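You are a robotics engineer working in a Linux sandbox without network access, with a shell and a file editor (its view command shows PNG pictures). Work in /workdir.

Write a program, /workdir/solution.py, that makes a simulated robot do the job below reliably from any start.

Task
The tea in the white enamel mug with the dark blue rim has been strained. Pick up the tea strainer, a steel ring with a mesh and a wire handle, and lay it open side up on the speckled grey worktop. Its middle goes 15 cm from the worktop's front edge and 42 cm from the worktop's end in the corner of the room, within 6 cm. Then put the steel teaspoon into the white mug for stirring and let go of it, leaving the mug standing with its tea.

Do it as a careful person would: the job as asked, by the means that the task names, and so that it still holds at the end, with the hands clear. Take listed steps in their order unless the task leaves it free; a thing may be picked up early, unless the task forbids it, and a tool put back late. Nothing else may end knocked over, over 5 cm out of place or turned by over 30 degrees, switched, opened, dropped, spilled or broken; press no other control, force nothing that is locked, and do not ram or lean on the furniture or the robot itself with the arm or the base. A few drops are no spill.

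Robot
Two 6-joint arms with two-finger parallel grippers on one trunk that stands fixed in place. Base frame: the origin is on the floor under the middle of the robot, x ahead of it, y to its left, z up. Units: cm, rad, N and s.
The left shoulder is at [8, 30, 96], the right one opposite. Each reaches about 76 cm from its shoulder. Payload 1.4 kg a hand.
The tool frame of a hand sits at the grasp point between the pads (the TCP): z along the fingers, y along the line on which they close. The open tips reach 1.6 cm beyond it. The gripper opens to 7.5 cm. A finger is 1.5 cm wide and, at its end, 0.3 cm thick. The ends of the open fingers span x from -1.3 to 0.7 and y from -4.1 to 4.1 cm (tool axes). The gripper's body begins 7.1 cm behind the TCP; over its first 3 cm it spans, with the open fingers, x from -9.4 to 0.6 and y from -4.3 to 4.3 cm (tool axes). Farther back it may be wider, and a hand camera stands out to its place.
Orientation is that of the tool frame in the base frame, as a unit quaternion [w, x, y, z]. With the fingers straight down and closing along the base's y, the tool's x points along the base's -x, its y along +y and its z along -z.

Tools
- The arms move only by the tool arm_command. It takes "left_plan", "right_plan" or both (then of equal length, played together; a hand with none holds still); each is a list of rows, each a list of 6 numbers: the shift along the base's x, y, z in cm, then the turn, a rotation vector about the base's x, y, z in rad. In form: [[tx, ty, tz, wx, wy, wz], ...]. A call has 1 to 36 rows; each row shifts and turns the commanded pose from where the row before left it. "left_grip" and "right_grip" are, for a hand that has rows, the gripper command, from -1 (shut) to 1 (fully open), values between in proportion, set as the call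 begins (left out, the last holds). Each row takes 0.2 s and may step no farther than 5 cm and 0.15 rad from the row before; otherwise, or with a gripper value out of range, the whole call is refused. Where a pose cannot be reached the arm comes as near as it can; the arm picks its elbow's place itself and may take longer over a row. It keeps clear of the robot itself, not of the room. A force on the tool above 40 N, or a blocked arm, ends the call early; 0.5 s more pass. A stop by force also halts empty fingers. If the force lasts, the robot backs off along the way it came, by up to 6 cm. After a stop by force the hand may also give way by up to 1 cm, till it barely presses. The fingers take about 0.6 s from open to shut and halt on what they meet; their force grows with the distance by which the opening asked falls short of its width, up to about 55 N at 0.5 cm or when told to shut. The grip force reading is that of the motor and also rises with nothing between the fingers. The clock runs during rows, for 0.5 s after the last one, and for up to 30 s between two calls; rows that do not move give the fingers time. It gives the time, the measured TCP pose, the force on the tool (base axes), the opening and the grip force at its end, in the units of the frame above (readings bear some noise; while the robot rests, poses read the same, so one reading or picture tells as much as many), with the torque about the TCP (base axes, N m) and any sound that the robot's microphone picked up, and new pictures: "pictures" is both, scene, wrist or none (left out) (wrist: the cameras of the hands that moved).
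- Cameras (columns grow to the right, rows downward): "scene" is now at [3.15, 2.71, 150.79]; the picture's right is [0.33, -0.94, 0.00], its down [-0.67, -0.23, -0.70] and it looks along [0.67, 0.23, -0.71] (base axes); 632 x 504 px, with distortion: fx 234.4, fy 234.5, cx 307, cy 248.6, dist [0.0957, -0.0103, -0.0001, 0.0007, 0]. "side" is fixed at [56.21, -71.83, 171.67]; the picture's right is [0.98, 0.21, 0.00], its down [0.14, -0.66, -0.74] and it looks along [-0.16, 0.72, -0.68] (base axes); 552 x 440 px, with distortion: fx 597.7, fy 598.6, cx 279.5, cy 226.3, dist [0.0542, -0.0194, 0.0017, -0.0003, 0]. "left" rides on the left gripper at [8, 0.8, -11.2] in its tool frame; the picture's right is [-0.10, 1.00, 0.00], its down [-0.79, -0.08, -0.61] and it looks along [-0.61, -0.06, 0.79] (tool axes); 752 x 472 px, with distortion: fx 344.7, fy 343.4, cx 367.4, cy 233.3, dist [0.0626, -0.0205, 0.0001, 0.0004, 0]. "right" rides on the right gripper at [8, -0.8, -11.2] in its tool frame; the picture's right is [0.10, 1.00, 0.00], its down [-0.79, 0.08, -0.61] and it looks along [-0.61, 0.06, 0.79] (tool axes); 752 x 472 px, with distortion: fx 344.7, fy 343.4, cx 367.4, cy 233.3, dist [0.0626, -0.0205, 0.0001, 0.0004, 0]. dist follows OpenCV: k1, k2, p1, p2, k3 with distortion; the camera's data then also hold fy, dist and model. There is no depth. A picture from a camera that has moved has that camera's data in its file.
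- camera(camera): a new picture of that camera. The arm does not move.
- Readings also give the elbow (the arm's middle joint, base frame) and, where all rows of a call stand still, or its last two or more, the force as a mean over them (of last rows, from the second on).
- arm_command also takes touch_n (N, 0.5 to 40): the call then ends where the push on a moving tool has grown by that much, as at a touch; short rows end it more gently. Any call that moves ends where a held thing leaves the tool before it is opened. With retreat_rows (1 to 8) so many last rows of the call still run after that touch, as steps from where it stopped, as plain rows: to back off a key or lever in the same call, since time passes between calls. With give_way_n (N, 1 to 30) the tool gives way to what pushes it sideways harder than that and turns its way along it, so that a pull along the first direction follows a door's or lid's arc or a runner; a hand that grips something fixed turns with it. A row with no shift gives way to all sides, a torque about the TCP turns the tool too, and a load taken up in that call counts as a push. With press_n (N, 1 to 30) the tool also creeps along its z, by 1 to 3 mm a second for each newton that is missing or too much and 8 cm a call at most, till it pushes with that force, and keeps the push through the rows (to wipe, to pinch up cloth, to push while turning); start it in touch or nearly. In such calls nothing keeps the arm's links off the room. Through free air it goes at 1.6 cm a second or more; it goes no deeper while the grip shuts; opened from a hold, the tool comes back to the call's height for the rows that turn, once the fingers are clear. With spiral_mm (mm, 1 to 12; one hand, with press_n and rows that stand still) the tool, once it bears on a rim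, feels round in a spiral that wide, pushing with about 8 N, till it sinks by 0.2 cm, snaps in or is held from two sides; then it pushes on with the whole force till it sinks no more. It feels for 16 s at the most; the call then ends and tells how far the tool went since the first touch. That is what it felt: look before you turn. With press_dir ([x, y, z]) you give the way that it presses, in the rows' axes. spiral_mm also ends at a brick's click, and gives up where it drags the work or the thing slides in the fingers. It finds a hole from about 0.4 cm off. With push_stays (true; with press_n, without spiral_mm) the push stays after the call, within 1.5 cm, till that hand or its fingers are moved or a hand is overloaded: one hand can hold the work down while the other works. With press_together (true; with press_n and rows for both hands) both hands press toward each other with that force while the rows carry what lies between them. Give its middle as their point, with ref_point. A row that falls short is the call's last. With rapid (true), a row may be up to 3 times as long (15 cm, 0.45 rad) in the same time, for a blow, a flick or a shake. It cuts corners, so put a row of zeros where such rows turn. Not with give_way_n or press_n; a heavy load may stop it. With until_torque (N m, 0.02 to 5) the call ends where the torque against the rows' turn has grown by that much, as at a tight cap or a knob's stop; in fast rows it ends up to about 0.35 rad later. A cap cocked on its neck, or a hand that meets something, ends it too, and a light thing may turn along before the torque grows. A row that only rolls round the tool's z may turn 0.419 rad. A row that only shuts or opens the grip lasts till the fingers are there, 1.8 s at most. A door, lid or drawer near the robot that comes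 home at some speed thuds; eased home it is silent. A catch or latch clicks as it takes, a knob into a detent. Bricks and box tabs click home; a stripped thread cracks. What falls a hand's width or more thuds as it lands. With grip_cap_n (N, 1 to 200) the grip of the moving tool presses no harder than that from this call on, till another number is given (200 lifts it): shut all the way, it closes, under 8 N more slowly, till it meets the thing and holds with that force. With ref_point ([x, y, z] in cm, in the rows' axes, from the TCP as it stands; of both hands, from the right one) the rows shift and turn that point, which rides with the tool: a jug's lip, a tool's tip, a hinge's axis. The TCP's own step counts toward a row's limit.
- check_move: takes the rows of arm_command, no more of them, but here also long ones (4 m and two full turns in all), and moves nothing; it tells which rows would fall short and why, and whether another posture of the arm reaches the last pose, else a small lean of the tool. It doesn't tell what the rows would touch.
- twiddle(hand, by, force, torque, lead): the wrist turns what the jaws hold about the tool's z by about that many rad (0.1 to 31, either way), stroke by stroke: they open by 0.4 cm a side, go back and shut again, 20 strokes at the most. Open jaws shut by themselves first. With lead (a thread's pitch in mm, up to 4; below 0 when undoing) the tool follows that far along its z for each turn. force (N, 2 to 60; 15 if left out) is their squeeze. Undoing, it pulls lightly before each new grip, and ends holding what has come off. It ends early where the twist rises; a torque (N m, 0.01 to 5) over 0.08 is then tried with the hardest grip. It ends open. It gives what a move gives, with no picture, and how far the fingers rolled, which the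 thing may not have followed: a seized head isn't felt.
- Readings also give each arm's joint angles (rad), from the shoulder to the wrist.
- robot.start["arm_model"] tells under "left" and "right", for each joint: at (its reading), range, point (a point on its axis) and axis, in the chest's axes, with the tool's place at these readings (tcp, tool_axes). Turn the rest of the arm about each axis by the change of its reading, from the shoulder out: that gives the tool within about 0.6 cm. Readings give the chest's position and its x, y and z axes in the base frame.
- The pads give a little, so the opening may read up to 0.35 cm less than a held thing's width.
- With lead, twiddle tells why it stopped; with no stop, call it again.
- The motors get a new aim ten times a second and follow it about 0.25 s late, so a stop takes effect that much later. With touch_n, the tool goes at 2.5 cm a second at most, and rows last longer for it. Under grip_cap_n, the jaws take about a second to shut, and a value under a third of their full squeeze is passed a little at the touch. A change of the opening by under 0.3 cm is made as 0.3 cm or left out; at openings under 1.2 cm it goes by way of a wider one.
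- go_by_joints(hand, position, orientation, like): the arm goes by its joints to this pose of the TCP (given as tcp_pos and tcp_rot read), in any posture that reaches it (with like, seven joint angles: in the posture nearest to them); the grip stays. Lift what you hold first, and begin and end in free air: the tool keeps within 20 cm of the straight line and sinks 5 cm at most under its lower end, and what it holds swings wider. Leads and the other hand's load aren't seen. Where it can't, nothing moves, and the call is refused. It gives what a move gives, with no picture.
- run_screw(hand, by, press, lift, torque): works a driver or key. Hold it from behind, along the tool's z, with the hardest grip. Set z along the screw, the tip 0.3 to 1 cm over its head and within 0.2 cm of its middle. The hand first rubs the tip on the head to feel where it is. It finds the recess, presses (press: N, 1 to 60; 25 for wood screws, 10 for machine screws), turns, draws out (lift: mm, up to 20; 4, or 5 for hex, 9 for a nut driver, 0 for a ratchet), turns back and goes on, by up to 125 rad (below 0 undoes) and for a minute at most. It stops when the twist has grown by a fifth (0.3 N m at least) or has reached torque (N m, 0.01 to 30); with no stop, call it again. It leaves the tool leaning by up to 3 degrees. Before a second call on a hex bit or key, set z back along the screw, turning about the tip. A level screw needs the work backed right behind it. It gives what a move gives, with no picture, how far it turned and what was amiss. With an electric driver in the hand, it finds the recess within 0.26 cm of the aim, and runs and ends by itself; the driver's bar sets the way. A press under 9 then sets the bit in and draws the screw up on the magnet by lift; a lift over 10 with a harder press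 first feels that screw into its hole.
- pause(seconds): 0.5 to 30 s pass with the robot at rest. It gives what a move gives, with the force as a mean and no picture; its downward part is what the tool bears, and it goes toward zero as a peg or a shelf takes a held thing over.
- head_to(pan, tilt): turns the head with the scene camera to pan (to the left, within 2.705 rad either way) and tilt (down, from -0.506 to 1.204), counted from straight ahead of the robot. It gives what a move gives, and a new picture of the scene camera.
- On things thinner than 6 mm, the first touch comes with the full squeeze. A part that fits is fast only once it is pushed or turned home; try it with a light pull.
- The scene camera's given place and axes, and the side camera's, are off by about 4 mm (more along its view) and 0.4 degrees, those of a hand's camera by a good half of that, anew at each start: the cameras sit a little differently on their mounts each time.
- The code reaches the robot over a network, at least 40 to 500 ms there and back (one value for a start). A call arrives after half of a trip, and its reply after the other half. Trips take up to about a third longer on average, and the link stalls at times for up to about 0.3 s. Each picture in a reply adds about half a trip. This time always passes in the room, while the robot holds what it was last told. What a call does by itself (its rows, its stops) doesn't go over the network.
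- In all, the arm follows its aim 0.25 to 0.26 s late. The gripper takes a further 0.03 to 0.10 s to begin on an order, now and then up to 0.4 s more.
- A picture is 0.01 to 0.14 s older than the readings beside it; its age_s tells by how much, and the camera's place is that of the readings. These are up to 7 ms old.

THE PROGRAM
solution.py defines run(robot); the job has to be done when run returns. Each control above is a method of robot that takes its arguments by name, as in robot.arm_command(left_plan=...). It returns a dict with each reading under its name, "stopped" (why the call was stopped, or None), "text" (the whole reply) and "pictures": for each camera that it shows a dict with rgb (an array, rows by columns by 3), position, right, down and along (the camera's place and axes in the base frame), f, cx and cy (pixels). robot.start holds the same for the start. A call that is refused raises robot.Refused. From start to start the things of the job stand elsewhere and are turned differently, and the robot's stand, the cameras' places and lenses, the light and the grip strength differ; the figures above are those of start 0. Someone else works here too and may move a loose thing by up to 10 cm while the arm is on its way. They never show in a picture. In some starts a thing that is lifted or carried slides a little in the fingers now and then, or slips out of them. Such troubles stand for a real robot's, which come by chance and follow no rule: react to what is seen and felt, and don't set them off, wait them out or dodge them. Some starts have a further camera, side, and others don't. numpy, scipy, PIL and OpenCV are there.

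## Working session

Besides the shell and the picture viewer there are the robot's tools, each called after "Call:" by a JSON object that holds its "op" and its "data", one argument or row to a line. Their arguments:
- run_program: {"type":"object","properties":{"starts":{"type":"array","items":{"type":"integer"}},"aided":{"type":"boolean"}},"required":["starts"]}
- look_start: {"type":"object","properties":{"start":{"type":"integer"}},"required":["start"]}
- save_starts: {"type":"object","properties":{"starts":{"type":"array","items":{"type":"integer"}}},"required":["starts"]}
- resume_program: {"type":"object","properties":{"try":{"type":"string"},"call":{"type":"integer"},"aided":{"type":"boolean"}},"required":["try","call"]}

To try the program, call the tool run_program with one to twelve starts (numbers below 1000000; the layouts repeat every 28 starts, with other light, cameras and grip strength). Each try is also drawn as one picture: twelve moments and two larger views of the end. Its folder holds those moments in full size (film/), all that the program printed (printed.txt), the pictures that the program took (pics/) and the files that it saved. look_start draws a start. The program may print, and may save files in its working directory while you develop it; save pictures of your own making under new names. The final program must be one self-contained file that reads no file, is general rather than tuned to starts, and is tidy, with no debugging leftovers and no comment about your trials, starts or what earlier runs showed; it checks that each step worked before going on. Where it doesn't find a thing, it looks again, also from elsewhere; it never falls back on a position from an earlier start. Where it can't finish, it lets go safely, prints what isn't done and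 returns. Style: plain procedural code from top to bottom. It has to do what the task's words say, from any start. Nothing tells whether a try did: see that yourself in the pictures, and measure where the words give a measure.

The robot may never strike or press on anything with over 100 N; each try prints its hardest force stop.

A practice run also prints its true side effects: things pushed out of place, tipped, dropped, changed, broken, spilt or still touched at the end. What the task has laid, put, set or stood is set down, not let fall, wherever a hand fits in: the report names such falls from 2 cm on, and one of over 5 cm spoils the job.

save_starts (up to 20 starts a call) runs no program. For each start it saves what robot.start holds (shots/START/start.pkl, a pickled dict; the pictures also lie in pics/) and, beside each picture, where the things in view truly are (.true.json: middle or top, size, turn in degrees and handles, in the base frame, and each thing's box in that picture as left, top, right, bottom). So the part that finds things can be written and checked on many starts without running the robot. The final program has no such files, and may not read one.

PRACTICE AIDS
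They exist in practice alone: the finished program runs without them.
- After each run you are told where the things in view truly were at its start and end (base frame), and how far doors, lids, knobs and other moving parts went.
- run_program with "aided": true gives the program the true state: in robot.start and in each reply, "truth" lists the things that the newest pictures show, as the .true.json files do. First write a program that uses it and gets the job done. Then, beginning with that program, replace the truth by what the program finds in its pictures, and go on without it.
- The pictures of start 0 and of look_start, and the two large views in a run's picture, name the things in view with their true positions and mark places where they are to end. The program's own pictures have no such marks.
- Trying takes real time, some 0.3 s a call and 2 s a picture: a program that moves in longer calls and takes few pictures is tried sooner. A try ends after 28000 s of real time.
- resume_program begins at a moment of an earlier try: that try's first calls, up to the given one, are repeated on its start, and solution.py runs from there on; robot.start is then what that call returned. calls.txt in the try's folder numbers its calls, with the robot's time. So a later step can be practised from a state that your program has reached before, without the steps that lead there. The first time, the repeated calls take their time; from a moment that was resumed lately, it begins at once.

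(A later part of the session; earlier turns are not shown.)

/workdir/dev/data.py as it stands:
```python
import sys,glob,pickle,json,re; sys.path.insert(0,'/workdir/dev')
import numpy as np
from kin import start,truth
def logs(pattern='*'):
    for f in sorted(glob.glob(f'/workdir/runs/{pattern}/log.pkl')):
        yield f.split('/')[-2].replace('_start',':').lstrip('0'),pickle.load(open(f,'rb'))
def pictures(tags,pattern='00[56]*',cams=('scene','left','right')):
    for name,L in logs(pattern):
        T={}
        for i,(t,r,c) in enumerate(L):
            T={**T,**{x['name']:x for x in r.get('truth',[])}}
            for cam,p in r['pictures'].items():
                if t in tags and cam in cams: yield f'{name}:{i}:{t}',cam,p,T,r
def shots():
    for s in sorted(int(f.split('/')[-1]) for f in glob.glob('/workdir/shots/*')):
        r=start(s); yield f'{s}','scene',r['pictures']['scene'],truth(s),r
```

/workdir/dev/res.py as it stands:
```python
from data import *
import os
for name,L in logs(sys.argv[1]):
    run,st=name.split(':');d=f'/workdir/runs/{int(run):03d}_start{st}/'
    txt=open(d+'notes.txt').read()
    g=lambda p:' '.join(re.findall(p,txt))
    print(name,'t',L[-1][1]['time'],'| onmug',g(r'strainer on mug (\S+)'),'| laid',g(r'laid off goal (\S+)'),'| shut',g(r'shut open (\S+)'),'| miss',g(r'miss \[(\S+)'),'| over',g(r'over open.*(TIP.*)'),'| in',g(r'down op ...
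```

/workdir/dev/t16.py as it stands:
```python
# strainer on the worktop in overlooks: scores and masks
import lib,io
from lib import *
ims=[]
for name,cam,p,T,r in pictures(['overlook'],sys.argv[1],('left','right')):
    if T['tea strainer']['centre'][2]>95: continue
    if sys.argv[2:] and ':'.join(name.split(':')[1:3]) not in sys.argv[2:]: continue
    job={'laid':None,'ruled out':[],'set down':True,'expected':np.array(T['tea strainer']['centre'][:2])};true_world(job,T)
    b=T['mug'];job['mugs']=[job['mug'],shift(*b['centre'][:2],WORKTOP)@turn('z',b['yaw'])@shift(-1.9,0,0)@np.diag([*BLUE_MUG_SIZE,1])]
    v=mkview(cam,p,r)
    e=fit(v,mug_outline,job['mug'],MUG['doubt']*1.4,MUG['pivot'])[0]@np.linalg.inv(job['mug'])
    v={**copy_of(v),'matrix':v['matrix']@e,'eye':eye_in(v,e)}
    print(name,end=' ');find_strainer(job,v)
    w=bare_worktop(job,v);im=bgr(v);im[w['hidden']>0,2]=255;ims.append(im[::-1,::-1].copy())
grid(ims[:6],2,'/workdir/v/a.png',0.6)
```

Call:
{"op": "run_program", "data": {
  "starts": [56,57,58,61,65,66,67,68,69,73,77,78],
  "aided": true
}}

```text
start 56: the program ran to its end; ended at 168 s after 73 calls; force stops 0; side effects: none; picture: runs/018_start56/film.png
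truly, at the start (base frame, cm): tea strainer middle [44.7, 0.1, 100.7], turned -90.0 degrees; store unit worktop top [63.4, -8.0, 91.0], turned -90.0 degrees; teaspoon middle [58.8, -13.9, 91.7], turned -7.0 degrees; enamel mug middle [45.0, -1.7, 95.0], turned -80.0 degrees; mug middle [51.1, 29.0, 95.7], turned -90.0 degrees; marker pen middle [45.0, -50.0, 91.9], turned -20.0 degrees; folded cleaning cloth middle [48.0, -30.0, 91.3], its own corners [[39.9, -21.8, 91.1], [39.8, -22.5, 91.3], [40.3, -22.4, 91.4], [40.6, -22.1, 91.6]], 26% lying open; batch card middle [46.0, -65.0, 91.0], its own corners [[41.8, -58.9, 91.0], [42.7, -71.6, 91.0], [50.2, -71.1, 91.0], [49.3, -58.4, 91.0]], 100% lying open; kettle switch middle [60.3, 38.3, 94.8], turned to 0.0 degrees (shut 0.0, open 14.0); top store unit drawer middle [57.2, 35.7, 77.9], slid to 0.0 (shut 0.0, open 47.5); kettle middle [70.0, 40.7, 102.4], turned -90.0 degrees; labelled sachet middle [63.0, -40.0, 91.4]; kettle lid middle [70.1, 43.5, 112.5], turned to -0.0 degrees (shut 0.0, open 82.0); right store unit cupboard drawer middle [57.2, -54.1, 77.9], slid to 0.0 (shut 0.0, open 47.5); kettle base middle [70.0, 43.8, 92.1], turned -90.0 degrees
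truly, at the end (base frame, cm): tea strainer middle [47.7, 18.4, 93.4], turned -30.0 degrees; store unit worktop top [63.4, -8.0, 91.0], turned -90.0 degrees; teaspoon middle [43.2, 0.7, 96.7], turned -34.0 degrees; enamel mug middle [45.0, -1.7, 95.0], turned -80.0 degrees; marker pen middle [45.0, -50.0, 91.9], turned -20.0 degrees; folded cleaning cloth middle [48.0, -30.0, 91.3], its own corners [[39.9, -21.8, 91.1], [39.8, -22.5, 91.3], [40.3, -22.4, 91.4], [40.6, -22.1, 91.6]], 26% lying open; mug middle [51.1, 29.0, 95.7], turned -90.0 degrees; batch card middle [46.0, -65.0, 91.0], its own corners [[41.8, -58.9, 91.0], [42.7, -71.6, 91.0], [50.2, -71.1, 91.0], [49.3, -58.4, 91.0]], 100% lying open; kettle switch middle [60.3, 38.3, 94.8], turned to 0.0 degrees (shut 0.0, open 14.0); labelled sachet middle [63.0, -40.0, 91.4]
truly, parts that move: kettle switch turns from 0 (shut) to 14 (open) degrees: 0 at the start, 0 to 0 on the way, 0 at the end; top store unit drawer slides from 0 (shut) to 475 (open) mm: 0 at the start, 0 to 0 on the way, 0 at the end; kettle lid turns from 0 (shut) to 82 (open) degrees: -0 at the start, -0 to -0 on the way, -0 at the end; right store unit cupboard drawer slides from 0 (shut) to 475 (open) mm: 0 at the start, 0 to 0 on the way, 0 at the end; left store unit cupboard drawer slides from 0 (shut) to 475 (open) mm: 0 at the start, 0 to 0 on the way, 0 at the end; second store unit drawer slides from 0 (shut) to 475 (open) mm: 0 at the start, 0 to 0 on the way, 0 at the end

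start 57: the program ran to its end; ended at 170 s after 75 calls; force stops 0; side effects: none; picture: runs/018_start57/film.png
truly, at the start (base frame, cm): tea strainer middle [51.2, 10.8, 100.7], turned -90.0 degrees; store unit worktop top [78.4, -3.0, 91.0], turned -90.0 degrees; teaspoon middle [56.6, -4.4, 91.7], turned 14.0 degrees; enamel mug middle [51.5, 9.0, 95.0], turned -80.0 degrees; mug middle [57.5, 39.7, 95.7], turned -90.0 degrees; folded cleaning cloth middle [63.0, -25.0, 91.3], its own corners [[54.9, -16.8, 91.1], [54.8, -17.5, 91.3], [55.3, -17.4, 91.4], [55.6, -17.1, 91.6]], 26% lying open; marker pen middle [60.0, -45.0, 91.9], turned -20.0 degrees; top store unit drawer middle [72.2, 40.7, 77.9], slid to 0.0 (shut 0.0, open 47.5); kettle switch middle [75.3, 43.3, 94.8], turned to 0.0 degrees (shut 0.0, open 14.0); labelled sachet middle [78.0, -35.0, 91.4]; right store unit cupboard drawer middle [72.2, -49.1, 77.9], slid to 0.0 (shut 0.0, open 47.5); labelled sachet middle [78.0, -22.0, 91.4]; left store unit cupboard drawer middle [72.2, -5.4, 77.9], slid to 0.0 (shut 0.0, open 47.5); second store unit drawer middle [72.2, 40.7, 63.5], slid to 0.0 (shut 0.0, open 47.5)
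truly, at the end (base frame, cm): tea strainer middle [61.7, 23.0, 93.4], turned 0.0 degrees; store unit worktop top [78.4, -3.0, 91.0], turned -90.0 degrees; teaspoon middle [49.0, 8.8, 97.7], turned 34.0 degrees; enamel mug middle [51.5, 9.0, 95.0], turned -80.0 degrees; mug middle [57.5, 39.7, 95.7], turned -90.0 degrees; marker pen middle [60.0, -45.0, 91.9], turned -20.0 degrees
truly, parts that move: top store unit drawer slides from 0 (shut) to 475 (open) mm: 0 at the start, 0 to 0 on the way, 0 at the end; kettle switch turns from 0 (shut) to 14 (open) degrees: 0 at the start, 0 to 0 on the way, 0 at the end; right store unit cupboard drawer slides from 0 (shut) to 475 (open) mm: 0 at the start, 0 to 0 on the way, 0 at the end; left store unit cupboard drawer slides from 0 (shut) to 475 (open) mm: 0 at the start, 0 to 0 on the way, 0 at the end; second store unit drawer slides from 0 (shut) to 475 (open) mm: 0 at the start, 0 to 0 on the way, 0 at the end; kettle lid turns from 0 (shut) to 82 (open) degrees: -0 at the start, -0 to -0 on the way, -0 at the end

start 58: the program ran to its end; ended at 245 s after 117 calls; force stops 0; side effects: none; picture: runs/018_start58/film.png
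truly, at the start (base frame, cm): tea strainer middle [44.7, 5.8, 100.7], turned -90.0 degrees; store unit worktop top [68.4, -8.0, 91.0], turned -90.0 degrees; teaspoon middle [59.4, -8.2, 91.7], turned -107.0 degrees; enamel mug middle [45.0, 4.0, 95.0], turned -80.0 degrees; mug middle [51.0, 34.7, 95.7], turned -90.0 degrees; folded cleaning cloth middle [53.0, -30.0, 91.3], its own corners [[44.9, -21.8, 91.1], [44.8, -22.5, 91.3], [45.3, -22.4, 91.4], [45.6, -22.1, 91.6]], 26% lying open; marker pen middle [50.0, -50.0, 91.9], turned -20.0 degrees; top store unit drawer middle [62.2, 35.7, 77.9], slid to 0.0 (shut 0.0, open 47.5); kettle switch middle [65.3, 38.3, 94.8], turned to 0.0 degrees (shut 0.0, open 14.0); labelled sachet middle [68.0, -27.0, 91.4]; left store unit cupboard drawer middle [62.2, -10.4, 77.9], slid to 0.0 (shut 0.0, open 47.5); labelled sachet middle [68.0, -40.0, 91.4]; batch card middle [51.0, -65.0, 91.0], its own corners [[46.8, -58.9, 91.0], [47.7, -71.6, 91.0], [55.2, -71.1, 91.0], [54.3, -58.4, 91.0]], 100% lying open; second store unit drawer middle [62.2, 35.7, 63.5], slid to 0.0 (shut 0.0, open 47.5); right store unit cupboard drawer middle [62.2, -54.1, 77.9], slid to 0.0 (shut 0.0, open 47.5)
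truly, at the end (base frame, cm): tea strainer middle [52.1, 19.7, 93.4], turned 1.0 degrees; store unit worktop top [68.4, -8.0, 91.0], turned -90.0 degrees; teaspoon middle [46.5, 5.6, 96.8], turned 171.0 degrees; enamel mug middle [45.0, 4.0, 95.0], turned -80.0 degrees; mug middle [51.0, 34.7, 95.7], turned -90.0 degrees; marker pen middle [50.0, -50.0, 91.9], turned -20.0 degrees; folded cleaning cloth middle [53.0, -30.0, 91.3], its own corners [[44.9, -21.8, 91.1], [44.8, -22.5, 91.3], [45.3, -22.4, 91.4], [45.6, -22.1, 91.6]], 26% lying open; batch card middle [51.0, -65.0, 91.0], its own corners [[46.8, -58.9, 91.0], [47.7, -71.6, 91.0], [55.2, -71.1, 91.0], [54.3, -58.4, 91.0]], 100% lying open
truly, parts that move: top store unit drawer slides from 0 (shut) to 475 (open) mm: 0 at the start, 0 to 0 on the way, 0 at the end; kettle switch turns from 0 (shut) to 14 (open) degrees: 0 at the start, 0 to 0 on the way, 0 at the end; left store unit cupboard drawer slides from 0 (shut) to 475 (open) mm: 0 at the start, 0 to 0 on the way, 0 at the end; second store unit drawer slides from 0 (shut) to 475 (open) mm: 0 at the start, 0 to 0 on the way, 0 at the end; right store unit cupboard drawer slides from 0 (shut) to 475 (open) mm: 0 at the start, 0 to 0 on the way, 0 at the end; kettle lid turns from 0 (shut) to 82 (open) degrees: -0 at the start, -0 to -0 on the way, -0 at the end
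Setback: the strainer doesn't lie in its place

start 61: the program ran to its end; ended at 354 s after 175 calls; force stops 0; side effects: none; picture: runs/018_start61/film.png
truly, at the start (base frame, cm): tea strainer middle [49.7, 2.4, 100.7], turned -90.0 degrees; store unit worktop top [68.4, -3.0, 91.0], turned -90.0 degrees; teaspoon middle [55.7, -12.9, 91.7], turned -163.0 degrees; enamel mug middle [50.0, 0.6, 95.0], turned -80.0 degrees; folded cleaning cloth middle [53.0, -25.0, 91.3], its own corners [[44.9, -16.8, 91.1], [44.8, -17.5, 91.3], [45.3, -17.4, 91.4], [45.6, -17.1, 91.6]], 26% lying open; marker pen middle [50.0, -45.0, 91.9], turned -20.0 degrees; mug middle [56.1, 31.3, 95.7], turned -90.0 degrees; top store unit drawer middle [62.2, 40.7, 77.9], slid to 0.0 (shut 0.0, open 47.5); batch card middle [51.0, -60.0, 91.0], its own corners [[46.8, -53.9, 91.0], [47.7, -66.6, 91.0], [55.2, -66.1, 91.0], [54.3, -53.4, 91.0]], 100% lying open; kettle switch middle [65.3, 43.3, 94.8], turned to 0.0 degrees (shut 0.0, open 14.0); labelled sachet middle [68.0, -35.0, 91.4]; right store unit cupboard drawer middle [62.2, -49.1, 77.9], slid to 0.0 (shut 0.0, open 47.5); labelled sachet middle [68.0, -22.0, 91.4]; second store unit drawer middle [62.2, 40.7, 63.5], slid to 0.0 (shut 0.0, open 47.5); left store unit cupboard drawer middle [62.2, -5.4, 77.9], slid to 0.0 (shut 0.0, open 47.5)
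truly, at the end (base frame, cm): tea strainer middle [52.2, 22.7, 93.4], turned -47.0 degrees; store unit worktop top [68.4, -3.0, 91.0], turned -90.0 degrees; teaspoon middle [50.7, 4.0, 96.9], turned -95.0 degrees; enamel mug middle [50.0, 0.6, 95.0], turned -80.0 degrees; marker pen middle [50.0, -45.0, 91.9], turned -20.0 degrees; batch card middle [51.0, -60.0, 91.0], its own corners [[46.8, -53.9, 91.0], [47.7, -66.6, 91.0], [55.2, -66.1, 91.0], [54.3, -53.4, 91.0]], 100% lying open; mug middle [56.1, 31.3, 95.7], turned -90.0 degrees; folded cleaning cloth middle [53.0, -25.0, 91.3], its own corners [[44.9, -16.8, 91.1], [44.8, -17.5, 91.3], [45.3, -17.4, 91.4], [45.6, -17.1, 91.6]], 26% lying open
truly, parts that move: top store unit drawer slides from 0 (shut) to 475 (open) mm: 0 at the start, 0 to 0 on the way, 0 at the end; kettle switch turns from 0 (shut) to 14 (open) degrees: 0 at the start, 0 to 0 on the way, 0 at the end; right store unit cupboard drawer slides from 0 (shut) to 475 (open) mm: 0 at the start, 0 to 0 on the way, 0 at the end; second store unit drawer slides from 0 (shut) to 475 (open) mm: 0 at the start, 0 to 0 on the way, 0 at the end; left store unit cupboard drawer slides from 0 (shut) to 475 (open) mm: 0 at the start, 0 to 0 on the way, 0 at the end; kettle lid turns from 0 (shut) to 82 (open) degrees: -0 at the start, -0 to -0 on the way, -0 at the end
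Setback: stopped in row 6 (right hand): the held thing left the tool; the commanded pose is now the measured one
Setback: the fingers don't get to the spoon's handle

start 65: the program ran to its end; ended at 191 s after 89 calls; force stops 0; side effects: none; picture: runs/018_start65/film.png
truly, at the start (base frame, cm): tea strainer middle [53.0, 10.8, 100.7], turned -90.0 degrees; store unit worktop top [78.4, -3.0, 91.0], turned -90.0 degrees; teaspoon middle [63.4, -4.9, 91.7], turned -15.0 degrees; enamel mug middle [53.3, 9.0, 95.0], turned -80.0 degrees; mug middle [59.3, 39.7, 95.7], turned -90.0 degrees; folded cleaning cloth middle [63.0, -25.0, 91.3], its own corners [[54.9, -16.8, 91.1], [54.8, -17.5, 91.3], [55.3, -17.4, 91.4], [55.6, -17.1, 91.6]], 26% lying open; marker pen middle [60.0, -45.0, 91.9], turned -20.0 degrees; top store unit drawer middle [72.2, 40.7, 77.9], slid to 0.0 (shut 0.0, open 47.5); kettle switch middle [75.3, 43.3, 94.8], turned to 0.0 degrees (shut 0.0, open 14.0); labelled sachet middle [78.0, -35.0, 91.4]; right store unit cupboard drawer middle [72.2, -49.1, 77.9], slid to 0.0 (shut 0.0, open 47.5); labelled sachet middle [78.0, -22.0, 91.4]; left store unit cupboard drawer middle [72.2, -5.4, 77.9], slid to 0.0 (shut 0.0, open 47.5); second store unit drawer middle [72.2, 40.7, 63.5], slid to 0.0 (shut 0.0, open 47.5)
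truly, at the end (base frame, cm): tea strainer middle [62.6, 25.1, 93.4], turned 1.0 degrees; store unit worktop top [78.4, -3.0, 91.0], turned -90.0 degrees; teaspoon middle [50.4, 10.0, 97.5], turned 8.0 degrees; enamel mug middle [53.3, 9.0, 95.0], turned -80.0 degrees; mug middle [59.3, 39.7, 95.7], turned -90.0 degrees; marker pen middle [60.0, -45.0, 91.9], turned -20.0 degrees
truly, parts that move: top store unit drawer slides from 0 (shut) to 475 (open) mm: 0 at the start, 0 to 0 on the way, 0 at the end; kettle switch turns from 0 (shut) to 14 (open) degrees: 0 at the start, 0 to 0 on the way, 0 at the end; right store unit cupboard drawer slides from 0 (shut) to 475 (open) mm: 0 at the start, 0 to 0 on the way, 0 at the end; left store unit cupboard drawer slides from 0 (shut) to 475 (open) mm: 0 at the start, 0 to 0 on the way, 0 at the end; second store unit drawer slides from 0 (shut) to 475 (open) mm: 0 at the start, 0 to 0 on the way, 0 at the end; kettle lid turns from 0 (shut) to 82 (open) degrees: -0 at the start, -0 to -0 on the way, -0 at the end

start 66: the program ran to its end; ended at 248 s after 125 calls; force stops 0; side effects: none; picture: runs/018_start66/film.png
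truly, at the start (base frame, cm): tea strainer middle [49.7, 6.9, 100.7], turned -90.0 degrees; store unit worktop top [68.4, -3.0, 91.0], turned -90.0 degrees; teaspoon middle [48.9, -6.6, 91.7], turned -159.0 degrees; enamel mug middle [50.0, 5.1, 95.0], turned -80.0 degrees; folded cleaning cloth middle [53.0, -25.0, 91.3], its own corners [[44.9, -16.8, 91.1], [44.8, -17.5, 91.3], [45.3, -17.4, 91.4], [45.6, -17.1, 91.6]], 26% lying open; marker pen middle [50.0, -45.0, 91.9], turned -20.0 degrees; mug middle [56.1, 35.8, 95.7], turned -90.0 degrees; top store unit drawer middle [62.2, 40.7, 77.9], slid to 0.0 (shut 0.0, open 47.5); batch card middle [51.0, -60.0, 91.0], its own corners [[46.8, -53.9, 91.0], [47.7, -66.6, 91.0], [55.2, -66.1, 91.0], [54.3, -53.4, 91.0]], 100% lying open; labelled sachet middle [68.0, -35.0, 91.4]; kettle switch middle [65.3, 43.3, 94.8], turned to 0.0 degrees (shut 0.0, open 14.0); right store unit cupboard drawer middle [62.2, -49.1, 77.9], slid to 0.0 (shut 0.0, open 47.5); labelled sachet middle [68.0, -22.0, 91.4]; left store unit cupboard drawer middle [62.2, -5.4, 77.9], slid to 0.0 (shut 0.0, open 47.5); second store unit drawer middle [62.2, 40.7, 63.5], slid to 0.0 (shut 0.0, open 47.5)
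truly, at the end (base frame, cm): tea strainer middle [54.3, 24.6, 93.4], turned -19.0 degrees; store unit worktop top [68.4, -3.0, 91.0], turned -90.0 degrees; teaspoon middle [48.8, 5.3, 96.7], turned 36.0 degrees; enamel mug middle [50.0, 5.1, 95.0], turned -80.0 degrees; marker pen middle [50.0, -45.0, 91.9], turned -20.0 degrees; batch card middle [51.0, -60.0, 91.0], its own corners [[46.8, -53.9, 91.0], [47.7, -66.6, 91.0], [55.2, -66.1, 91.0], [54.3, -53.4, 91.0]], 100% lying open; mug middle [56.1, 35.8, 95.7], turned -90.0 degrees; folded cleaning cloth middle [53.0, -25.0, 91.3], its own corners [[44.9, -16.8, 91.1], [44.8, -17.5, 91.3], [45.3, -17.4, 91.4], [45.6, -17.1, 91.6]], 26% lying open
truly, parts that move: top store unit drawer slides from 0 (shut) to 475 (open) mm: 0 at the start, 0 to 0 on the way, 0 at the end; kettle switch turns from 0 (shut) to 14 (open) degrees: 0 at the start, 0 to 0 on the way, 0 at the end; right store unit cupboard drawer slides from 0 (shut) to 475 (open) mm: 0 at the start, 0 to 0 on the way, 0 at the end; left store unit cupboard drawer slides from 0 (shut) to 475 (open) mm: 0 at the start, 0 to 0 on the way, 0 at the end; second store unit drawer slides from 0 (shut) to 475 (open) mm: 0 at the start, 0 to 0 on the way, 0 at the end; kettle lid turns from 0 (shut) to 82 (open) degrees: -0 at the start, -0 to -0 on the way, -0 at the end

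start 67: the program ran to its end; ended at 256 s after 104 calls; force stops 0; side effects: none; picture: runs/018_start67/film.png
truly, at the start (base frame, cm): tea strainer middle [49.7, 1.3, 100.7], turned -90.0 degrees; store unit worktop top [68.4, -8.0, 91.0], turned -90.0 degrees; teaspoon middle [63.7, -13.6, 91.7], turned -127.0 degrees; enamel mug middle [50.0, -0.5, 95.0], turned -80.0 degrees; folded cleaning cloth middle [53.0, -30.0, 91.3], its own corners [[44.9, -21.8, 91.1], [44.8, -22.5, 91.3], [45.3, -22.4, 91.4], [45.6, -22.1, 91.6]], 26% lying open; mug middle [56.1, 30.2, 95.7], turned -90.0 degrees; marker pen middle [50.0, -50.0, 91.9], turned -20.0 degrees; top store unit drawer middle [62.2, 35.7, 77.9], slid to 0.0 (shut 0.0, open 47.5); kettle switch middle [65.3, 38.3, 94.8], turned to 0.0 degrees (shut 0.0, open 14.0); labelled sachet middle [68.0, -27.0, 91.4]; labelled sachet middle [68.0, -40.0, 91.4]; left store unit cupboard drawer middle [62.2, -10.4, 77.9], slid to 0.0 (shut 0.0, open 47.5); batch card middle [51.0, -65.0, 91.0], its own corners [[46.8, -58.9, 91.0], [47.7, -71.6, 91.0], [55.2, -71.1, 91.0], [54.3, -58.4, 91.0]], 100% lying open; second store unit drawer middle [62.2, 35.7, 63.5], slid to 0.0 (shut 0.0, open 47.5); right store unit cupboard drawer middle [62.2, -54.1, 77.9], slid to 0.0 (shut 0.0, open 47.5)
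truly, at the end (base frame, cm): tea strainer middle [53.0, 18.7, 93.4], turned -15.0 degrees; store unit worktop top [68.4, -8.0, 91.0], turned -90.0 degrees; teaspoon middle [51.7, 0.1, 97.0], turned 164.0 degrees; enamel mug middle [50.0, -0.5, 95.0], turned -80.0 degrees; marker pen middle [50.0, -50.0, 91.9], turned -20.0 degrees; folded cleaning cloth middle [53.0, -30.0, 91.3], its own corners [[44.9, -21.8, 91.1], [44.8, -22.5, 91.3], [45.3, -22.4, 91.4], [45.6, -22.1, 91.6]], 26% lying open; mug middle [56.1, 30.2, 95.7], turned -90.0 degrees; batch card middle [51.0, -65.0, 91.0], its own corners [[46.8, -58.9, 91.0], [47.7, -71.6, 91.0], [55.2, -71.1, 91.0], [54.3, -58.4, 91.0]], 100% lying open
truly, parts that move: top store unit drawer slides from 0 (shut) to 475 (open) mm: 0 at the start, 0 to 0 on the way, 0 at the end; kettle switch turns from 0 (shut) to 14 (open) degrees: 0 at the start, 0 to 0 on the way, 0 at the end; left store unit cupboard drawer slides from 0 (shut) to 475 (open) mm: 0 at the start, 0 to 0 on the way, 0 at the end; second store unit drawer slides from 0 (shut) to 475 (open) mm: 0 at the start, 0 to 0 on the way, 0 at the end; right store unit cupboard drawer slides from 0 (shut) to 475 (open) mm: 0 at the start, 0 to 0 on the way, 0 at the end; kettle lid turns from 0 (shut) to 82 (open) degrees: -0 at the start, -0 to -0 on the way, -0 at the end

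start 68: the program ran to its end; ended at 186 s after 93 calls; force stops 0; side effects: none; picture: runs/018_start68/film.png
truly, at the start (base frame, cm): tea strainer middle [49.7, -2.5, 100.7], turned -90.0 degrees; store unit worktop top [68.4, -8.0, 91.0], turned -90.0 degrees; teaspoon middle [64.1, -11.5, 91.7], turned 48.0 degrees; enamel mug middle [50.0, -4.3, 95.0], turned -80.0 degrees; folded cleaning cloth middle [53.0, -30.0, 91.3], its own corners [[44.9, -21.8, 91.1], [44.8, -22.5, 91.3], [45.3, -22.4, 91.4], [45.6, -22.1, 91.6]], 26% lying open; mug middle [56.1, 26.5, 95.7], turned -90.0 degrees; marker pen middle [50.0, -50.0, 91.9], turned -20.0 degrees; top store unit drawer middle [62.2, 35.7, 77.9], slid to 0.0 (shut 0.0, open 47.5); kettle switch middle [65.3, 38.3, 94.8], turned to 0.0 degrees (shut 0.0, open 14.0); labelled sachet middle [68.0, -27.0, 91.4]; left store unit cupboard drawer middle [62.2, -10.4, 77.9], slid to 0.0 (shut 0.0, open 47.5); labelled sachet middle [68.0, -40.0, 91.4]; second store unit drawer middle [62.2, 35.7, 63.5], slid to 0.0 (shut 0.0, open 47.5); batch card middle [51.0, -65.0, 91.0], its own corners [[46.8, -58.9, 91.0], [47.7, -71.6, 91.0], [55.2, -71.1, 91.0], [54.3, -58.4, 91.0]], 100% lying open; right store unit cupboard drawer middle [62.2, -54.1, 77.9], slid to 0.0 (shut 0.0, open 47.5)
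truly, at the end (base frame, cm): tea strainer middle [51.9, 18.2, 93.4], turned -50.0 degrees; store unit worktop top [68.4, -8.0, 91.0], turned -90.0 degrees; teaspoon middle [48.5, -0.9, 96.8], turned -11.0 degrees; enamel mug middle [50.1, -4.1, 95.0], turned -81.0 degrees; marker pen middle [50.0, -50.0, 91.9], turned -20.0 degrees; folded cleaning cloth middle [53.0, -30.0, 91.3], its own corners [[44.9, -21.8, 91.1], [44.8, -22.5, 91.3], [45.3, -22.4, 91.4], [45.6, -22.1, 91.6]], 26% lying open; mug middle [56.1, 26.5, 95.7], turned -90.0 degrees; batch card middle [51.0, -65.0, 91.0], its own corners [[46.8, -58.9, 91.0], [47.7, -71.6, 91.0], [55.2, -71.1, 91.0], [54.3, -58.4, 91.0]], 100% lying open
truly, parts that move: top store unit drawer slides from 0 (shut) to 475 (open) mm: 0 at the start, 0 to 0 on the way, 0 at the end; kettle switch turns from 0 (shut) to 14 (open) degrees: 0 at the start, 0 to 0 on the way, 0 at the end; left store unit cupboard drawer slides from 0 (shut) to 475 (open) mm: 0 at the start, 0 to 0 on the way, 0 at the end; second store unit drawer slides from 0 (shut) to 475 (open) mm: 0 at the start, 0 to 0 on the way, 0 at the end; right store unit cupboard drawer slides from 0 (shut) to 475 (open) mm: 0 at the start, 0 to 0 on the way, 0 at the end; kettle lid turns from 0 (shut) to 82 (open) degrees: -0 at the start, -0 to -0 on the way, -0 at the end

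start 69: the program ran to its end; ended at 194 s after 76 calls; force stops 0; side effects: none; picture: runs/018_start69/film.png
truly, at the start (base frame, cm): tea strainer middle [44.7, -1.9, 100.7], turned -90.0 degrees; store unit worktop top [63.4, -8.0, 91.0], turned -90.0 degrees; teaspoon middle [49.6, -19.6, 91.7], turned -177.0 degrees; enamel mug middle [45.0, -3.7, 95.0], turned -80.0 degrees; mug middle [51.1, 27.0, 95.7], turned -90.0 degrees; marker pen middle [45.0, -50.0, 91.9], turned -20.0 degrees; folded cleaning cloth middle [48.0, -30.0, 91.3], its own corners [[39.9, -21.8, 91.1], [39.8, -22.5, 91.3], [40.3, -22.4, 91.4], [40.6, -22.1, 91.6]], 26% lying open; batch card middle [46.0, -65.0, 91.0], its own corners [[41.8, -58.9, 91.0], [42.7, -71.6, 91.0], [50.2, -71.1, 91.0], [49.3, -58.4, 91.0]], 100% lying open; kettle switch middle [60.3, 38.3, 94.8], turned to 0.0 degrees (shut 0.0, open 14.0); top store unit drawer middle [57.2, 35.7, 77.9], slid to 0.0 (shut 0.0, open 47.5); kettle middle [70.0, 40.7, 102.4], turned -90.0 degrees; labelled sachet middle [63.0, -40.0, 91.4]; kettle lid middle [70.1, 43.5, 112.5], turned to -0.0 degrees (shut 0.0, open 82.0); right store unit cupboard drawer middle [57.2, -54.1, 77.9], slid to 0.0 (shut 0.0, open 47.5); kettle base middle [70.0, 43.8, 92.1], turned -90.0 degrees
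truly, at the end (base frame, cm): tea strainer middle [46.0, 18.9, 93.4], turned -47.0 degrees; store unit worktop top [63.4, -8.0, 91.0], turned -90.0 degrees; teaspoon middle [46.9, -3.2, 97.1], turned 165.0 degrees; enamel mug middle [45.0, -3.7, 95.0], turned -80.0 degrees; marker pen middle [45.0, -50.0, 91.9], turned -20.0 degrees; folded cleaning cloth middle [48.0, -30.0, 91.3], its own corners [[39.9, -21.8, 91.1], [39.8, -22.5, 91.3], [40.3, -22.4, 91.4], [40.6, -22.1, 91.6]], 26% lying open; mug middle [51.1, 27.0, 95.7], turned -90.0 degrees; batch card middle [46.0, -65.0, 91.0], its own corners [[41.8, -58.9, 91.0], [42.7, -71.6, 91.0], [50.2, -71.1, 91.0], [49.3, -58.4, 91.0]], 100% lying open; kettle switch middle [60.3, 38.3, 94.8], turned to 0.0 degrees (shut 0.0, open 14.0); labelled sachet middle [63.0, -40.0, 91.4]
truly, parts that move: kettle switch turns from 0 (shut) to 14 (open) degrees: 0 at the start, 0 to 0 on the way, 0 at the end; top store unit drawer slides from 0 (shut) to 475 (open) mm: 0 at the start, 0 to 0 on the way, 0 at the end; kettle lid turns from 0 (shut) to 82 (open) degrees: -0 at the start, -0 to -0 on the way, -0 at the end; right store unit cupboard drawer slides from 0 (shut) to 475 (open) mm: 0 at the start, 0 to 0 on the way, 0 at the end; left store unit cupboard drawer slides from 0 (shut) to 475 (open) mm: 0 at the start, 0 to 0 on the way, 0 at the end; second store unit drawer slides from 0 (shut) to 475 (open) mm: 0 at the start, 0 to 0 on the way, 0 at the end

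start 73: the program ran to its end; ended at 267 s after 123 calls; force stops 0; side effects: none; picture: runs/018_start73/film.png
truly, at the start (base frame, cm): tea strainer middle [64.7, 2.1, 100.7], turned -90.0 degrees; store unit worktop top [83.4, -8.0, 91.0], turned -90.0 degrees; teaspoon middle [62.6, -11.2, 91.7], turned -172.0 degrees; enamel mug middle [65.0, 0.3, 95.0], turned -80.0 degrees; folded cleaning cloth middle [68.0, -30.0, 91.3], its own corners [[59.9, -21.8, 91.1], [59.8, -22.5, 91.3], [60.3, -22.4, 91.4], [60.6, -22.1, 91.6]], 26% lying open; mug middle [71.1, 31.1, 95.7], turned -90.0 degrees; top store unit drawer middle [77.2, 35.7, 77.9], slid to 0.0 (shut 0.0, open 47.5); kettle switch middle [80.3, 38.3, 94.8], turned to 0.0 degrees (shut 0.0, open 14.0); labelled sachet middle [83.0, -27.0, 91.4]; batch card middle [66.0, -65.0, 91.0], its own corners [[61.8, -58.9, 91.0], [62.7, -71.6, 91.0], [70.2, -71.1, 91.0], [69.3, -58.4, 91.0]], 100% lying open; left store unit cupboard drawer middle [77.2, -10.4, 77.9], slid to 0.0 (shut 0.0, open 47.5); labelled sachet middle [83.0, -40.0, 91.4]
truly, at the end (base frame, cm): tea strainer middle [65.5, 16.8, 93.4], turned -23.0 degrees; store unit worktop top [83.4, -8.0, 91.0], turned -90.0 degrees; teaspoon middle [63.8, 1.7, 96.8], turned -7.0 degrees; enamel mug middle [66.0, -0.5, 95.0], turned -76.0 degrees
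truly, parts that move: top store unit drawer slides from 0 (shut) to 475 (open) mm: 0 at the start, 0 to 0 on the way, 0 at the end; kettle switch turns from 0 (shut) to 14 (open) degrees: 0 at the start, 0 to 0 on the way, 0 at the end; left store unit cupboard drawer slides from 0 (shut) to 475 (open) mm: 0 at the start, 0 to 0 on the way, 0 at the end; kettle lid turns from 0 (shut) to 82 (open) degrees: -0 at the start, -0 to -0 on the way, -0 at the end; second store unit drawer slides from 0 (shut) to 475 (open) mm: 0 at the start, 0 to 0 on the way, 0 at the end; right store unit cupboard drawer slides from 0 (shut) to 475 (open) mm: 0 at the start, 0 to 0 on the way, 0 at the end
Setback: the spoon isn't where it was expected

start 77: the program ran to its end; ended at 215 s after 109 calls; force stops 0; side effects: none; picture: runs/018_start77/film.png
truly, at the start (base frame, cm): tea strainer middle [54.0, 5.8, 100.7], turned -90.0 degrees; store unit worktop top [68.4, -8.0, 91.0], turned -90.0 degrees; teaspoon middle [55.8, -13.9, 91.7], turned 97.0 degrees; enamel mug middle [54.3, 4.0, 95.0], turned -80.0 degrees; folded cleaning cloth middle [53.0, -30.0, 91.3], its own corners [[44.9, -21.8, 91.1], [44.8, -22.5, 91.3], [45.3, -22.4, 91.4], [45.6, -22.1, 91.6]], 26% lying open; marker pen middle [50.0, -50.0, 91.9], turned -20.0 degrees; mug middle [60.2, 34.5, 95.7], turned -89.0 degrees; top store unit drawer middle [62.2, 35.7, 77.9], slid to 0.0 (shut 0.0, open 47.5); labelled sachet middle [68.0, -27.0, 91.4]; labelled sachet middle [68.0, -40.0, 91.4]; left store unit cupboard drawer middle [62.2, -10.4, 77.9], slid to 0.0 (shut 0.0, open 47.5); batch card middle [51.0, -65.0, 91.0], its own corners [[46.8, -58.9, 91.0], [47.7,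 -71.6, 91.0], [55.2, -71.1, 91.0], [54.3, -58.4, 91.0]], 100% lying open; right store unit cupboard drawer middle [62.2, -54.1, 77.9], slid to 0.0 (shut 0.0, open 47.5); second store unit drawer middle [62.2, 35.7, 63.5], slid to 0.0 (shut 0.0, open 47.5)
truly, at the end (base frame, cm): tea strainer middle [52.4, 19.4, 93.4], turned -1.0 degrees; store unit worktop top [68.4, -8.0, 91.0], turned -90.0 degrees; teaspoon middle [53.4, 2.5, 97.6], turned 79.0 degrees; enamel mug middle [54.3, 4.0, 95.0], turned -80.0 degrees; marker pen middle [50.0, -50.0, 91.9], turned -20.0 degrees; folded cleaning cloth middle [53.0, -30.0, 91.3], its own corners [[44.9, -21.8, 91.1], [44.8, -22.5, 91.3], [45.3, -22.4, 91.4], [45.6, -22.1, 91.6]], 26% lying open; batch card middle [51.0, -65.0, 91.0], its own corners [[46.8, -58.9, 91.0], [47.7, -71.6, 91.0], [55.2, -71.1, 91.0], [54.3, -58.4, 91.0]], 100% lying open; mug middle [60.2, 34.5, 95.7], turned -89.0 degrees
truly, parts that move: top store unit drawer slides from 0 (shut) to 475 (open) mm: 0 at the start, 0 to 0 on the way, 0 at the end; left store unit cupboard drawer slides from 0 (shut) to 475 (open) mm: 0 at the start, 0 to 0 on the way, 0 at the end; right store unit cupboard drawer slides from 0 (shut) to 475 (open) mm: 0 at the start, 0 to 0 on the way, 0 at the end; second store unit drawer slides from 0 (shut) to 475 (open) mm: 0 at the start, 0 to 0 on the way, 0 at the end; kettle lid turns from 0 (shut) to 82 (open) degrees: -0 at the start, -0 to -0 on the way, -0 at the end; kettle switch turns from 0 (shut) to 14 (open) degrees: -0 at the start, -0 to -0 on the way, -0 at the end
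Setback: the fingers haven't got the spoon

start 78: the program ran to its end; ended at 305 s after 117 calls; force stops 0; side effects: none; picture: runs/018_start78/film.png
truly, at the start (base frame, cm): tea strainer middle [58.6, 5.8, 100.7], turned -90.0 degrees; store unit worktop top [83.4, -8.0, 91.0], turned -90.0 degrees; teaspoon middle [54.8, -11.8, 91.7], turned 92.0 degrees; enamel mug middle [58.9, 4.0, 95.0], turned -80.0 degrees; mug middle [65.0, 34.7, 95.7], turned -90.0 degrees; folded cleaning cloth middle [68.0, -30.0, 91.3], its own corners [[59.9, -21.8, 91.1], [59.8, -22.5, 91.3], [60.3, -22.4, 91.4], [60.6, -22.1, 91.6]], 26% lying open; marker pen middle [65.0, -50.0, 91.9], turned -20.0 degrees; top store unit drawer middle [77.2, 35.7, 77.9], slid to 0.0 (shut 0.0, open 47.5); kettle switch middle [80.3, 38.3, 94.8], turned to 0.0 degrees (shut 0.0, open 14.0); labelled sachet middle [83.0, -27.0, 91.4]; left store unit cupboard drawer middle [77.2, -10.4, 77.9], slid to 0.0 (shut 0.0, open 47.5); batch card middle [66.0, -65.0, 91.0], its own corners [[61.8, -58.9, 91.0], [62.7, -71.6, 91.0], [70.2, -71.1, 91.0], [69.3, -58.4, 91.0]], 100% lying open; labelled sachet middle [83.0, -40.0, 91.4]
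truly, at the end (base frame, cm): tea strainer middle [68.0, 18.2, 93.4], turned -2.0 degrees; store unit worktop top [83.4, -8.0, 91.0], turned -90.0 degrees; teaspoon middle [57.9, 3.8, 96.8], turned 55.0 degrees; enamel mug middle [58.9, 4.0, 95.0], turned -80.0 degrees
truly, parts that move: top store unit drawer slides from 0 (shut) to 475 (open) mm: 0 at the start, 0 to 0 on the way, 0 at the end; kettle switch turns from 0 (shut) to 14 (open) degrees: 0 at the start, 0 to 0 on the way, 0 at the end; left store unit cupboard drawer slides from 0 (shut) to 475 (open) mm: 0 at the start, 0 to 0 on the way, 0 at the end; kettle lid turns from 0 (shut) to 82 (open) degrees: -0 at the start, -0 to -0 on the way, -0 at the end; second store unit drawer slides from 0 (shut) to 475 (open) mm: 0 at the start, 0 to 0 on the way, 0 at the end
Setback: the spoon isn't where it was expected
Setback: the fingers haven't got the spoon
```

```bash
cd /workdir/dev && python3 res.py '018*' | cut -c1-230; F='see \|look \|^mug\|touch'; echo ---58; grep -v "$F" ../runs/018_start58/notes.txt | head -14 | cut -c1-150; echo ---61; grep -v "$F" ../runs/018_start61/notes.txt | tail -n +12 | cut -c1-150; echo ---73; grep -v "$F" ../runs/018_start73/notes.txt | cut -c1-150 | head -34
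```

```text
18:56 t 167.5 | onmug 0.26 | laid 1.37 1.42 | shut 1.77 0.71 | miss -0.2 | over TIP [-0.1 -1 10.2] err [-0.4 -0.5 -0.5] | in [1 -0.6 0.4] | seen 0.47
18:57 t 169.5 | onmug 0.27 | laid 2.25 2.3 | shut 1.76 0.68 | miss 0.14 | over TIP [-0.2 -0.4 10.2] err [-0.3 -0.4 0.2] | in [0.8 0.1 1.8] | seen 0.18 0.27
18:58 t 244.7 | onmug 0.32 | laid 20.98 1.08 1.22 | shut 1.73 0.43 0.68 | miss -1.65 -0.22 0.56 | over TIP [-1.6 0.9 10.7] err [-1.3 0.9 0] | in [-2.7 0.6 1.4] | seen 0.35
18:61 t 354.4 | onmug 0.27 | laid 2 2.09 | shut 1.75 0.66 0.46 0.7 | miss -0.34 -1.24 2 -2.02 -0.06 -0.7 | over TIP [-0.4 0.5 9.5] err [-0.2 0.8 -1.2] | in [0.7 -1 0.5] | seen 0.1 0.08 0.28
18:65 t 190.5 | onmug 0.31 | laid 1.22 1.12 | shut 1.77 0.74 | miss 1.23 -0.38 | over TIP [-0.1 0.5 11.2] err [-0.1 0.5 0.3] | in [1.3 0.2 1.8] | seen 0.29
18:66 t 247.8 | onmug 0.24 | laid 0.66 1.58 | shut 1.75 0.51 0.67 | miss -1.06 -0.31 -0.81 -0.33 | over TIP [0.4 -0.4 11.3] err [0.2 -0.7 0.7] | in [1.3 0.5 1.4] | seen 0.44
18:67 t 255.3 | onmug 0.29 | laid 0.75 1.35 | shut 1.75 0.43 0.7 | miss -2.22 -0.21 -0.59 | over TIP [-0.6 -0.6 10.8] err [-0.2 -0.4 0.2] | in [-2.2 0 1.2] | seen 0.36
18:68 t 186.3 | onmug 0.21 | laid 2.79 2.62 | shut 1.73 0.68 | miss -3.17 -1.11 0.22 | over TIP [1.9 1.3 10.5] err [1.8 1.1 -0.2] | in [2.7 1.3 1.4] | seen 0.31
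18:69 t 193.6 | onmug 0.25 | laid 3.35 2.98 | shut 1.76 0.67 | miss 0.48 | over TIP [-0.4 -0.5 10.2] err [-0.1 -0.5 -0.3] | in [-1.8 0.1 1] | seen 0.31
18:73 t 267.1 | onmug 0.21 | laid 3.95 4.4 | shut 0.23 0.55 0.15 | miss -1.48 0.02 0.05 | over TIP [1.2 0.4 12.6] err [0.8 0.4 1.9] | in [3.4 -0.1 3.6] | seen 0.3
18:77 t 214.9 | onmug 0.26 | laid 0.83 0.99 | shut 1.78 0 0.18 | miss 0.41 0.22 -2.01 -0.25 | over TIP [-1 -1.3 11.3] err [-1.1 -1.6 0.5] | in [-0.1 0 2] | seen 0.28
18:78 t 304.8 | onmug 0.27 | laid 0.93 0.97 | shut 1.73 0 0.65 | miss -0.35 -1.23 0.19 | over TIP [-0.2 -0 10.7] err [-0.3 -0.2 -0.2] | in [0.7 1.1 1.2] | seen 0.13 0.41
---58
edges 0.04 12.68 0.42
strainer on mug 0.32
  strainer off [-0.4 -0.2 0.5 -0.6 -1.6 -1.4]  16.25
strainer plan [left -11.6 25 0 4 0.67 0.88 4.5]
  error [0.02 -0.6 -0.2]
  15 shut open 1.73 Fz 0.4 true [44.6 5.9 100.7] -90 8 off [-0.1 -0.6 0.4]
  16 lifted open 1.73 Fz -2 true [44.3 6 104.7] -90 8 off [-0.1 -0.7 0.4]
  17 over open 1.73 Fz 0.9 true [52.4 19.9 97.7] 1 6 off [0.2 -0.4 0.4]
  23 down open 1.73 Fz 6.1 true [52.5 19.8 94.3] 1 5 off [0.2 -0.4 0.3]
  26 free open 5 Fz -2.5 true [52.1 19.7 93.4] 1 3 off [2 -0.4 -4.6]
strainer on worktop 0.2 [56.51 4.24] 96.95
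  strainer off [-0.3 -15.5 -0.3 24 2.3 92.9] laid off goal 20.98
SETBACK 28 the strainer doesn't lie in its place
strainer on worktop 0.25 [56.95 19.42] -0.96
---61
  strainer off [0.5 0.6 -0.5 -0.3 3 -1.1] laid off goal 2
spoon on worktop 0.63 [56.61 -12.46] -164.27
spoon plan [right [-2.8 180 35] [0 0 3.4] 0.17 to 44.4 16 -90 30 3.22 7.16]
  miss [-0.34 -0.29] over worktop -0.46
  error [-0.86 -0.59 -0.5]
  52 shut open 0.66 Fz 3.9 true [55.6 -12.2 91.7] -162 1 off [-0.8 -0.3 -0.1]
  53 lifted open 0.66 Fz -2.8 true [55.2 -12.4 93.9] -162 2 off [-0.8 -0.4 -0.3]
  !! call 54 stopped in row 6 (right hand): the held thing left the tool; the commanded pose is now the measured one []
SETBACK 54 stopped in row 6 (right hand): the held thing left the tool; the commanded pose is now the measured one
  54 down open 0 Fz 0.4 true [60.3 -10.9 91.7] -166 0 off [4.6 1.2 -12]
  57 free open 2.2 Fz -5.3 true [60.3 -10.9 91.7] -166 0 off [7.4 2.2 -18]
spoon in mug 0.1
spoon in mug 0.08
spoon on worktop 0.64 [61.37 -10.48] -165.62
spoon plan [right [0.6 180 40] [0 0 3.4] 0 to 44.4 16 -90 30 3.25 7.05]
  miss [-1.24 -0.4] over worktop -0.52
  miss [2 -0.06] over worktop -0.52
  miss [-2.02 -0.1] over worktop -0.54
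SETBACK 100 the fingers don't get to the spoon's handle
spoon on worktop 0.63 [61.32 -10.47] -165.62
spoon plan [right [0.6 180 35] [0 0 3.4] 2.12 to 44.4 16 -90 30 3.24 9.09]
  miss [-0.06 -0.06] over worktop -0.46
  error [-0.96 -0.57 -0.66]
  122 shut open 0.46 Fz 4.9 true [60.3 -10.6 91.7] -163 7 off [-1 -0.3 -0.3]
  123 lifted open 0.46 Fz 1.1 true [59.8 -10.8 93.8] -163 7 off [-1 -0.4 -0.4]
  124 over open 0.46 Fz 1.4 true [42.8 15.8 95.6] -90 39 off [-1.2 0 -0.2]
  131 down open 0.46 Fz 2.7 true [43 16.2 91.9] -90 39 off [-1.3 -0 -0.1]
  134 free open 3.35 Fz -2.2 true [43.8 16.3 91.7] -91 13 off [1.5 3 -3.3]
spoon on worktop 0.43 [44.43 16.94] -88.23
spoon plan [left [-3.8 0 35] [0 0 3.4] 0.6 1.3]
  miss [-0.7 0.3] over worktop -0.11
  error [-0.29 -0.87 -0.12]
  156 shut open 0.7 Fz 6.4 true [44.1 16.2 91.7] -93 13 off [-0.4 -0.6 -0.1]
  157 lifted open 0.7 Fz -1.2 true [44 16.2 94.6] -93 14 off [-0.5 -0.8 -0.2]
  dip [270 66 60 0.8 0.28] hold -4.51
  161 over open 0.7 Fz -0.4 true [50.1 4.9 107.1] -99 75 off [-0.1 -0.3 -1] TIP [-0.4 0.5 9.5] err [-0.2 0.8 -1.2]
  162 down open 0.69 Fz 4.4 true [50.8 3.7 98] -97 75 off [-0 -0.3 -0.9] TIP [0.7 -1 0.5] err [0.2 0.4 -1.1]
  165 free open 2.58 Fz 0.8 true [50.7 4 96.9] -95 55 off [3 0.6 -6.2] TIP [0.6 -2.5 0.4] err [3.4 -0.6 -5.2]
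spoon in mug 0.28
strainer on worktop 0.27 [56.01 19.4] -48.44
  strainer off [0.5 0.5 -0.5 -0.4 3 -1.4] laid off goal 2.09
---73
edges 0.04 15.64 0.42
strainer on mug 0.21
  strainer off [0.6 1 -0.3 -0.1 1 -0.4]  17.6
strainer plan [left -11.6 45 0 28 6.34 7.1 4.5]
  error [-0.04 -0.48 -0.58]
  16 shut open 0.23 Fz 1.2 true [65 2.2 101.3] -103 55 off [-1.2 0.8 0.5]
  17 lifted open 0.23 Fz -4.7 true [64.8 2.3 103.6] -102 57 off [-1.3 0.5 0.4]
  18 over open 0.23 Fz 0.9 true [66.4 17.9 99.1] -23 27 off [-2.4 -1 0.9]
  27 down open 0.23 Fz 1.8 true [66.5 17.7 94.2] -23 27 off [-2.5 -1 0.9]
  30 free open 5 Fz -2.8 true [65.5 16.8 93.4] -23 3 off [0.2 -0.4 -1.4]
strainer on worktop 0.24 [70.9 14.25] -23.82
  strainer off [1.5 -0.2 -0.8 -0.2 3 -0.8] laid off goal 3.95
spoon on worktop 0.64 [64.01 -11.83] -171.43
spoon plan [right [0.6 180 40] [0 -8 3.4] 0.76 to 60.1 -4 -60 45 7.17 14]
SETBACK 37 the spoon isn't where it was expected
spoon on worktop 0.55 [63.91 -18.07] -164.57
spoon plan [right [-1.2 180 40] [0 0 3.4] 1.11 to 60.1 -4 -60 45 7.46 14.03]
  miss [-1.48 0.32] over worktop 0.84
  miss [0.02 -0.13] over worktop 0.83
  error [-0.92 1.73 0.74]
  66 shut open 0.55 Fz 2.5 true [62.6 -16.9 91.7] -166 9 off [-1.3 1 -0.2]
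  67 lifted open 0.53 Fz -3.2 true [62.3 -17 95.4] -166 9 off [-1.3 1.1 -0.2]
  69 over open 0.53 Fz -1.7 true [59.2 -3.6 95.3] -58 35 off [-0.4 0.9 0]
  76 down open 0.53 Fz 2.5 true [59.6 -3.4 92.1] -58 36 off [-0.5 0.9 0.1]
  79 free open 3.44 Fz -2.2 true [60.2 -3 91.7] -58 13 off [1.3 4.4 -2.3]
spoon on worktop 0.48 [61.29 -3.73] -56.55
spoon plan [left [-3.8 0 50] [24 0 3.4] 4.84 7.6]
  miss [0.05 -0.07] over worktop -1.13
  error [0.82 0.44 -1.14]
  103 shut open 0.15 Fz 3.6 true [61.6 -2.4 92.2] -43 86 off [-0.8 0.4 0.2]
  draw clear -2.28 180 4 1.37
  105 lifted open 0.15 Fz -3.4 true [57.1 -1.9 93.9] -43 87 off [-0.8 0.5 0.2]
  dip [345 52 255 0.8 2.79] hold -3.67
  109 over open 0.15 Fz -2.4 true [61.5 2.2 108.1] -7 140 off [-0.4 0.4 0.9] TIP [1.2 0.4 12.6] err [0.8 0.4 1.9]
```

```bash
cd /workdir/dev && for s in 77 78; do echo --$s; grep -B12 -A3 "haven't got" ../runs/018_start$s/notes.txt | grep -v 'look' | cut -c1-150; done; python3 t16.py '018_start58' 58:28 58:32 58:31 58:33
```

```text
--77
spoon plan [right [-3.8 0 40] [-24 0 3.4] 3.94 5.67]
  see spoon 1 score [0.25] moved [0.7 -2.2 0.4 -1.1 -1.7 -3.2]
  see spoon 0.55 score [0.34] moved [-0.2 -0.4 0.8 -3.9 -0.3 0.8]
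  touch [0.08 0.08 0.03] [2.7 2.3 2 5.2] lag 0.09
  see spoon 1 score [0.46] moved [-0.4 1 -0.1 3 -0.8 1.1]
  miss [0.41 -0.93] over worktop 1.29
  touch [0.05 0.04 0.06] [3.3 3.2 5.1 5.4] lag 0.66
  see spoon 1 score [0.45] moved [-0.2 0.2 0 0.4 -2 -0.7]
  miss [0.22 -0.23] over worktop 1.11
  error [0.87 -0.06 1.14]
  57 shut open 0 Fz -0.3 true [58.3 -13.3 91.7] 68 5 off [1.1 0.3 -0.3]
SETBACK 57 the fingers haven't got the spoon
  57 down open 0 Fz -0.3 true [58.3 -13.3 91.7] 68 5 off [1.1 0.3 -0.3]
  60 free open 2.18 Fz -8.4 true [58.1 -13.2 91.7] 67 13 off [-0.6 2.9 -6.3]
mug 0.41
--78
SETBACK 34 the spoon isn't where it was expected
mug 0.42
spoon on worktop 0.46 [60.64 -7.98] 87.99
spoon plan [right [-3.8 0 45] [-24 0 3.4] 4.13 5.97]
  see spoon 1 score [0.37] moved [-0.1 -1.5 -0.2 -5.1 0.9 -1.7]
  see spoon 0.55 score [0.43] moved [-0.8 -0.1 0.1 -3 0.2 -0.4]
  touch [1 0.74 0.3 0.19 -0 0.04] [1 0.9 1.8 3.3 4.8 5 5.1] lag 1.01
  see spoon 1 score [0.45] moved [0.3 -0 0.2 -10.2 1.7 -1.1]
  miss [-0.35 -0.02] over worktop 0.17
  error [0.94 -0.34 0.33]
  55 shut open 0 Fz 4.1 true [65.7 -8.7 91.7] 39 0 off [2.7 -0.2 0]
SETBACK 55 the fingers haven't got the spoon
  55 down open 0 Fz 4.1 true [65.7 -8.7 91.7] 39 0 off [2.7 -0.2 0]
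  58 free open 2.2 Fz -0.5 true [65.4 -8.6 91.7] 33 18 off [4 2.3 -3.9]
mug 0.42
18:58:28:overlook strainer on worktop 0.2 [56.49 3.9] 97.79
18:58:33:overlook strainer on worktop 0.24 [56.93 18.93] -1.2
```

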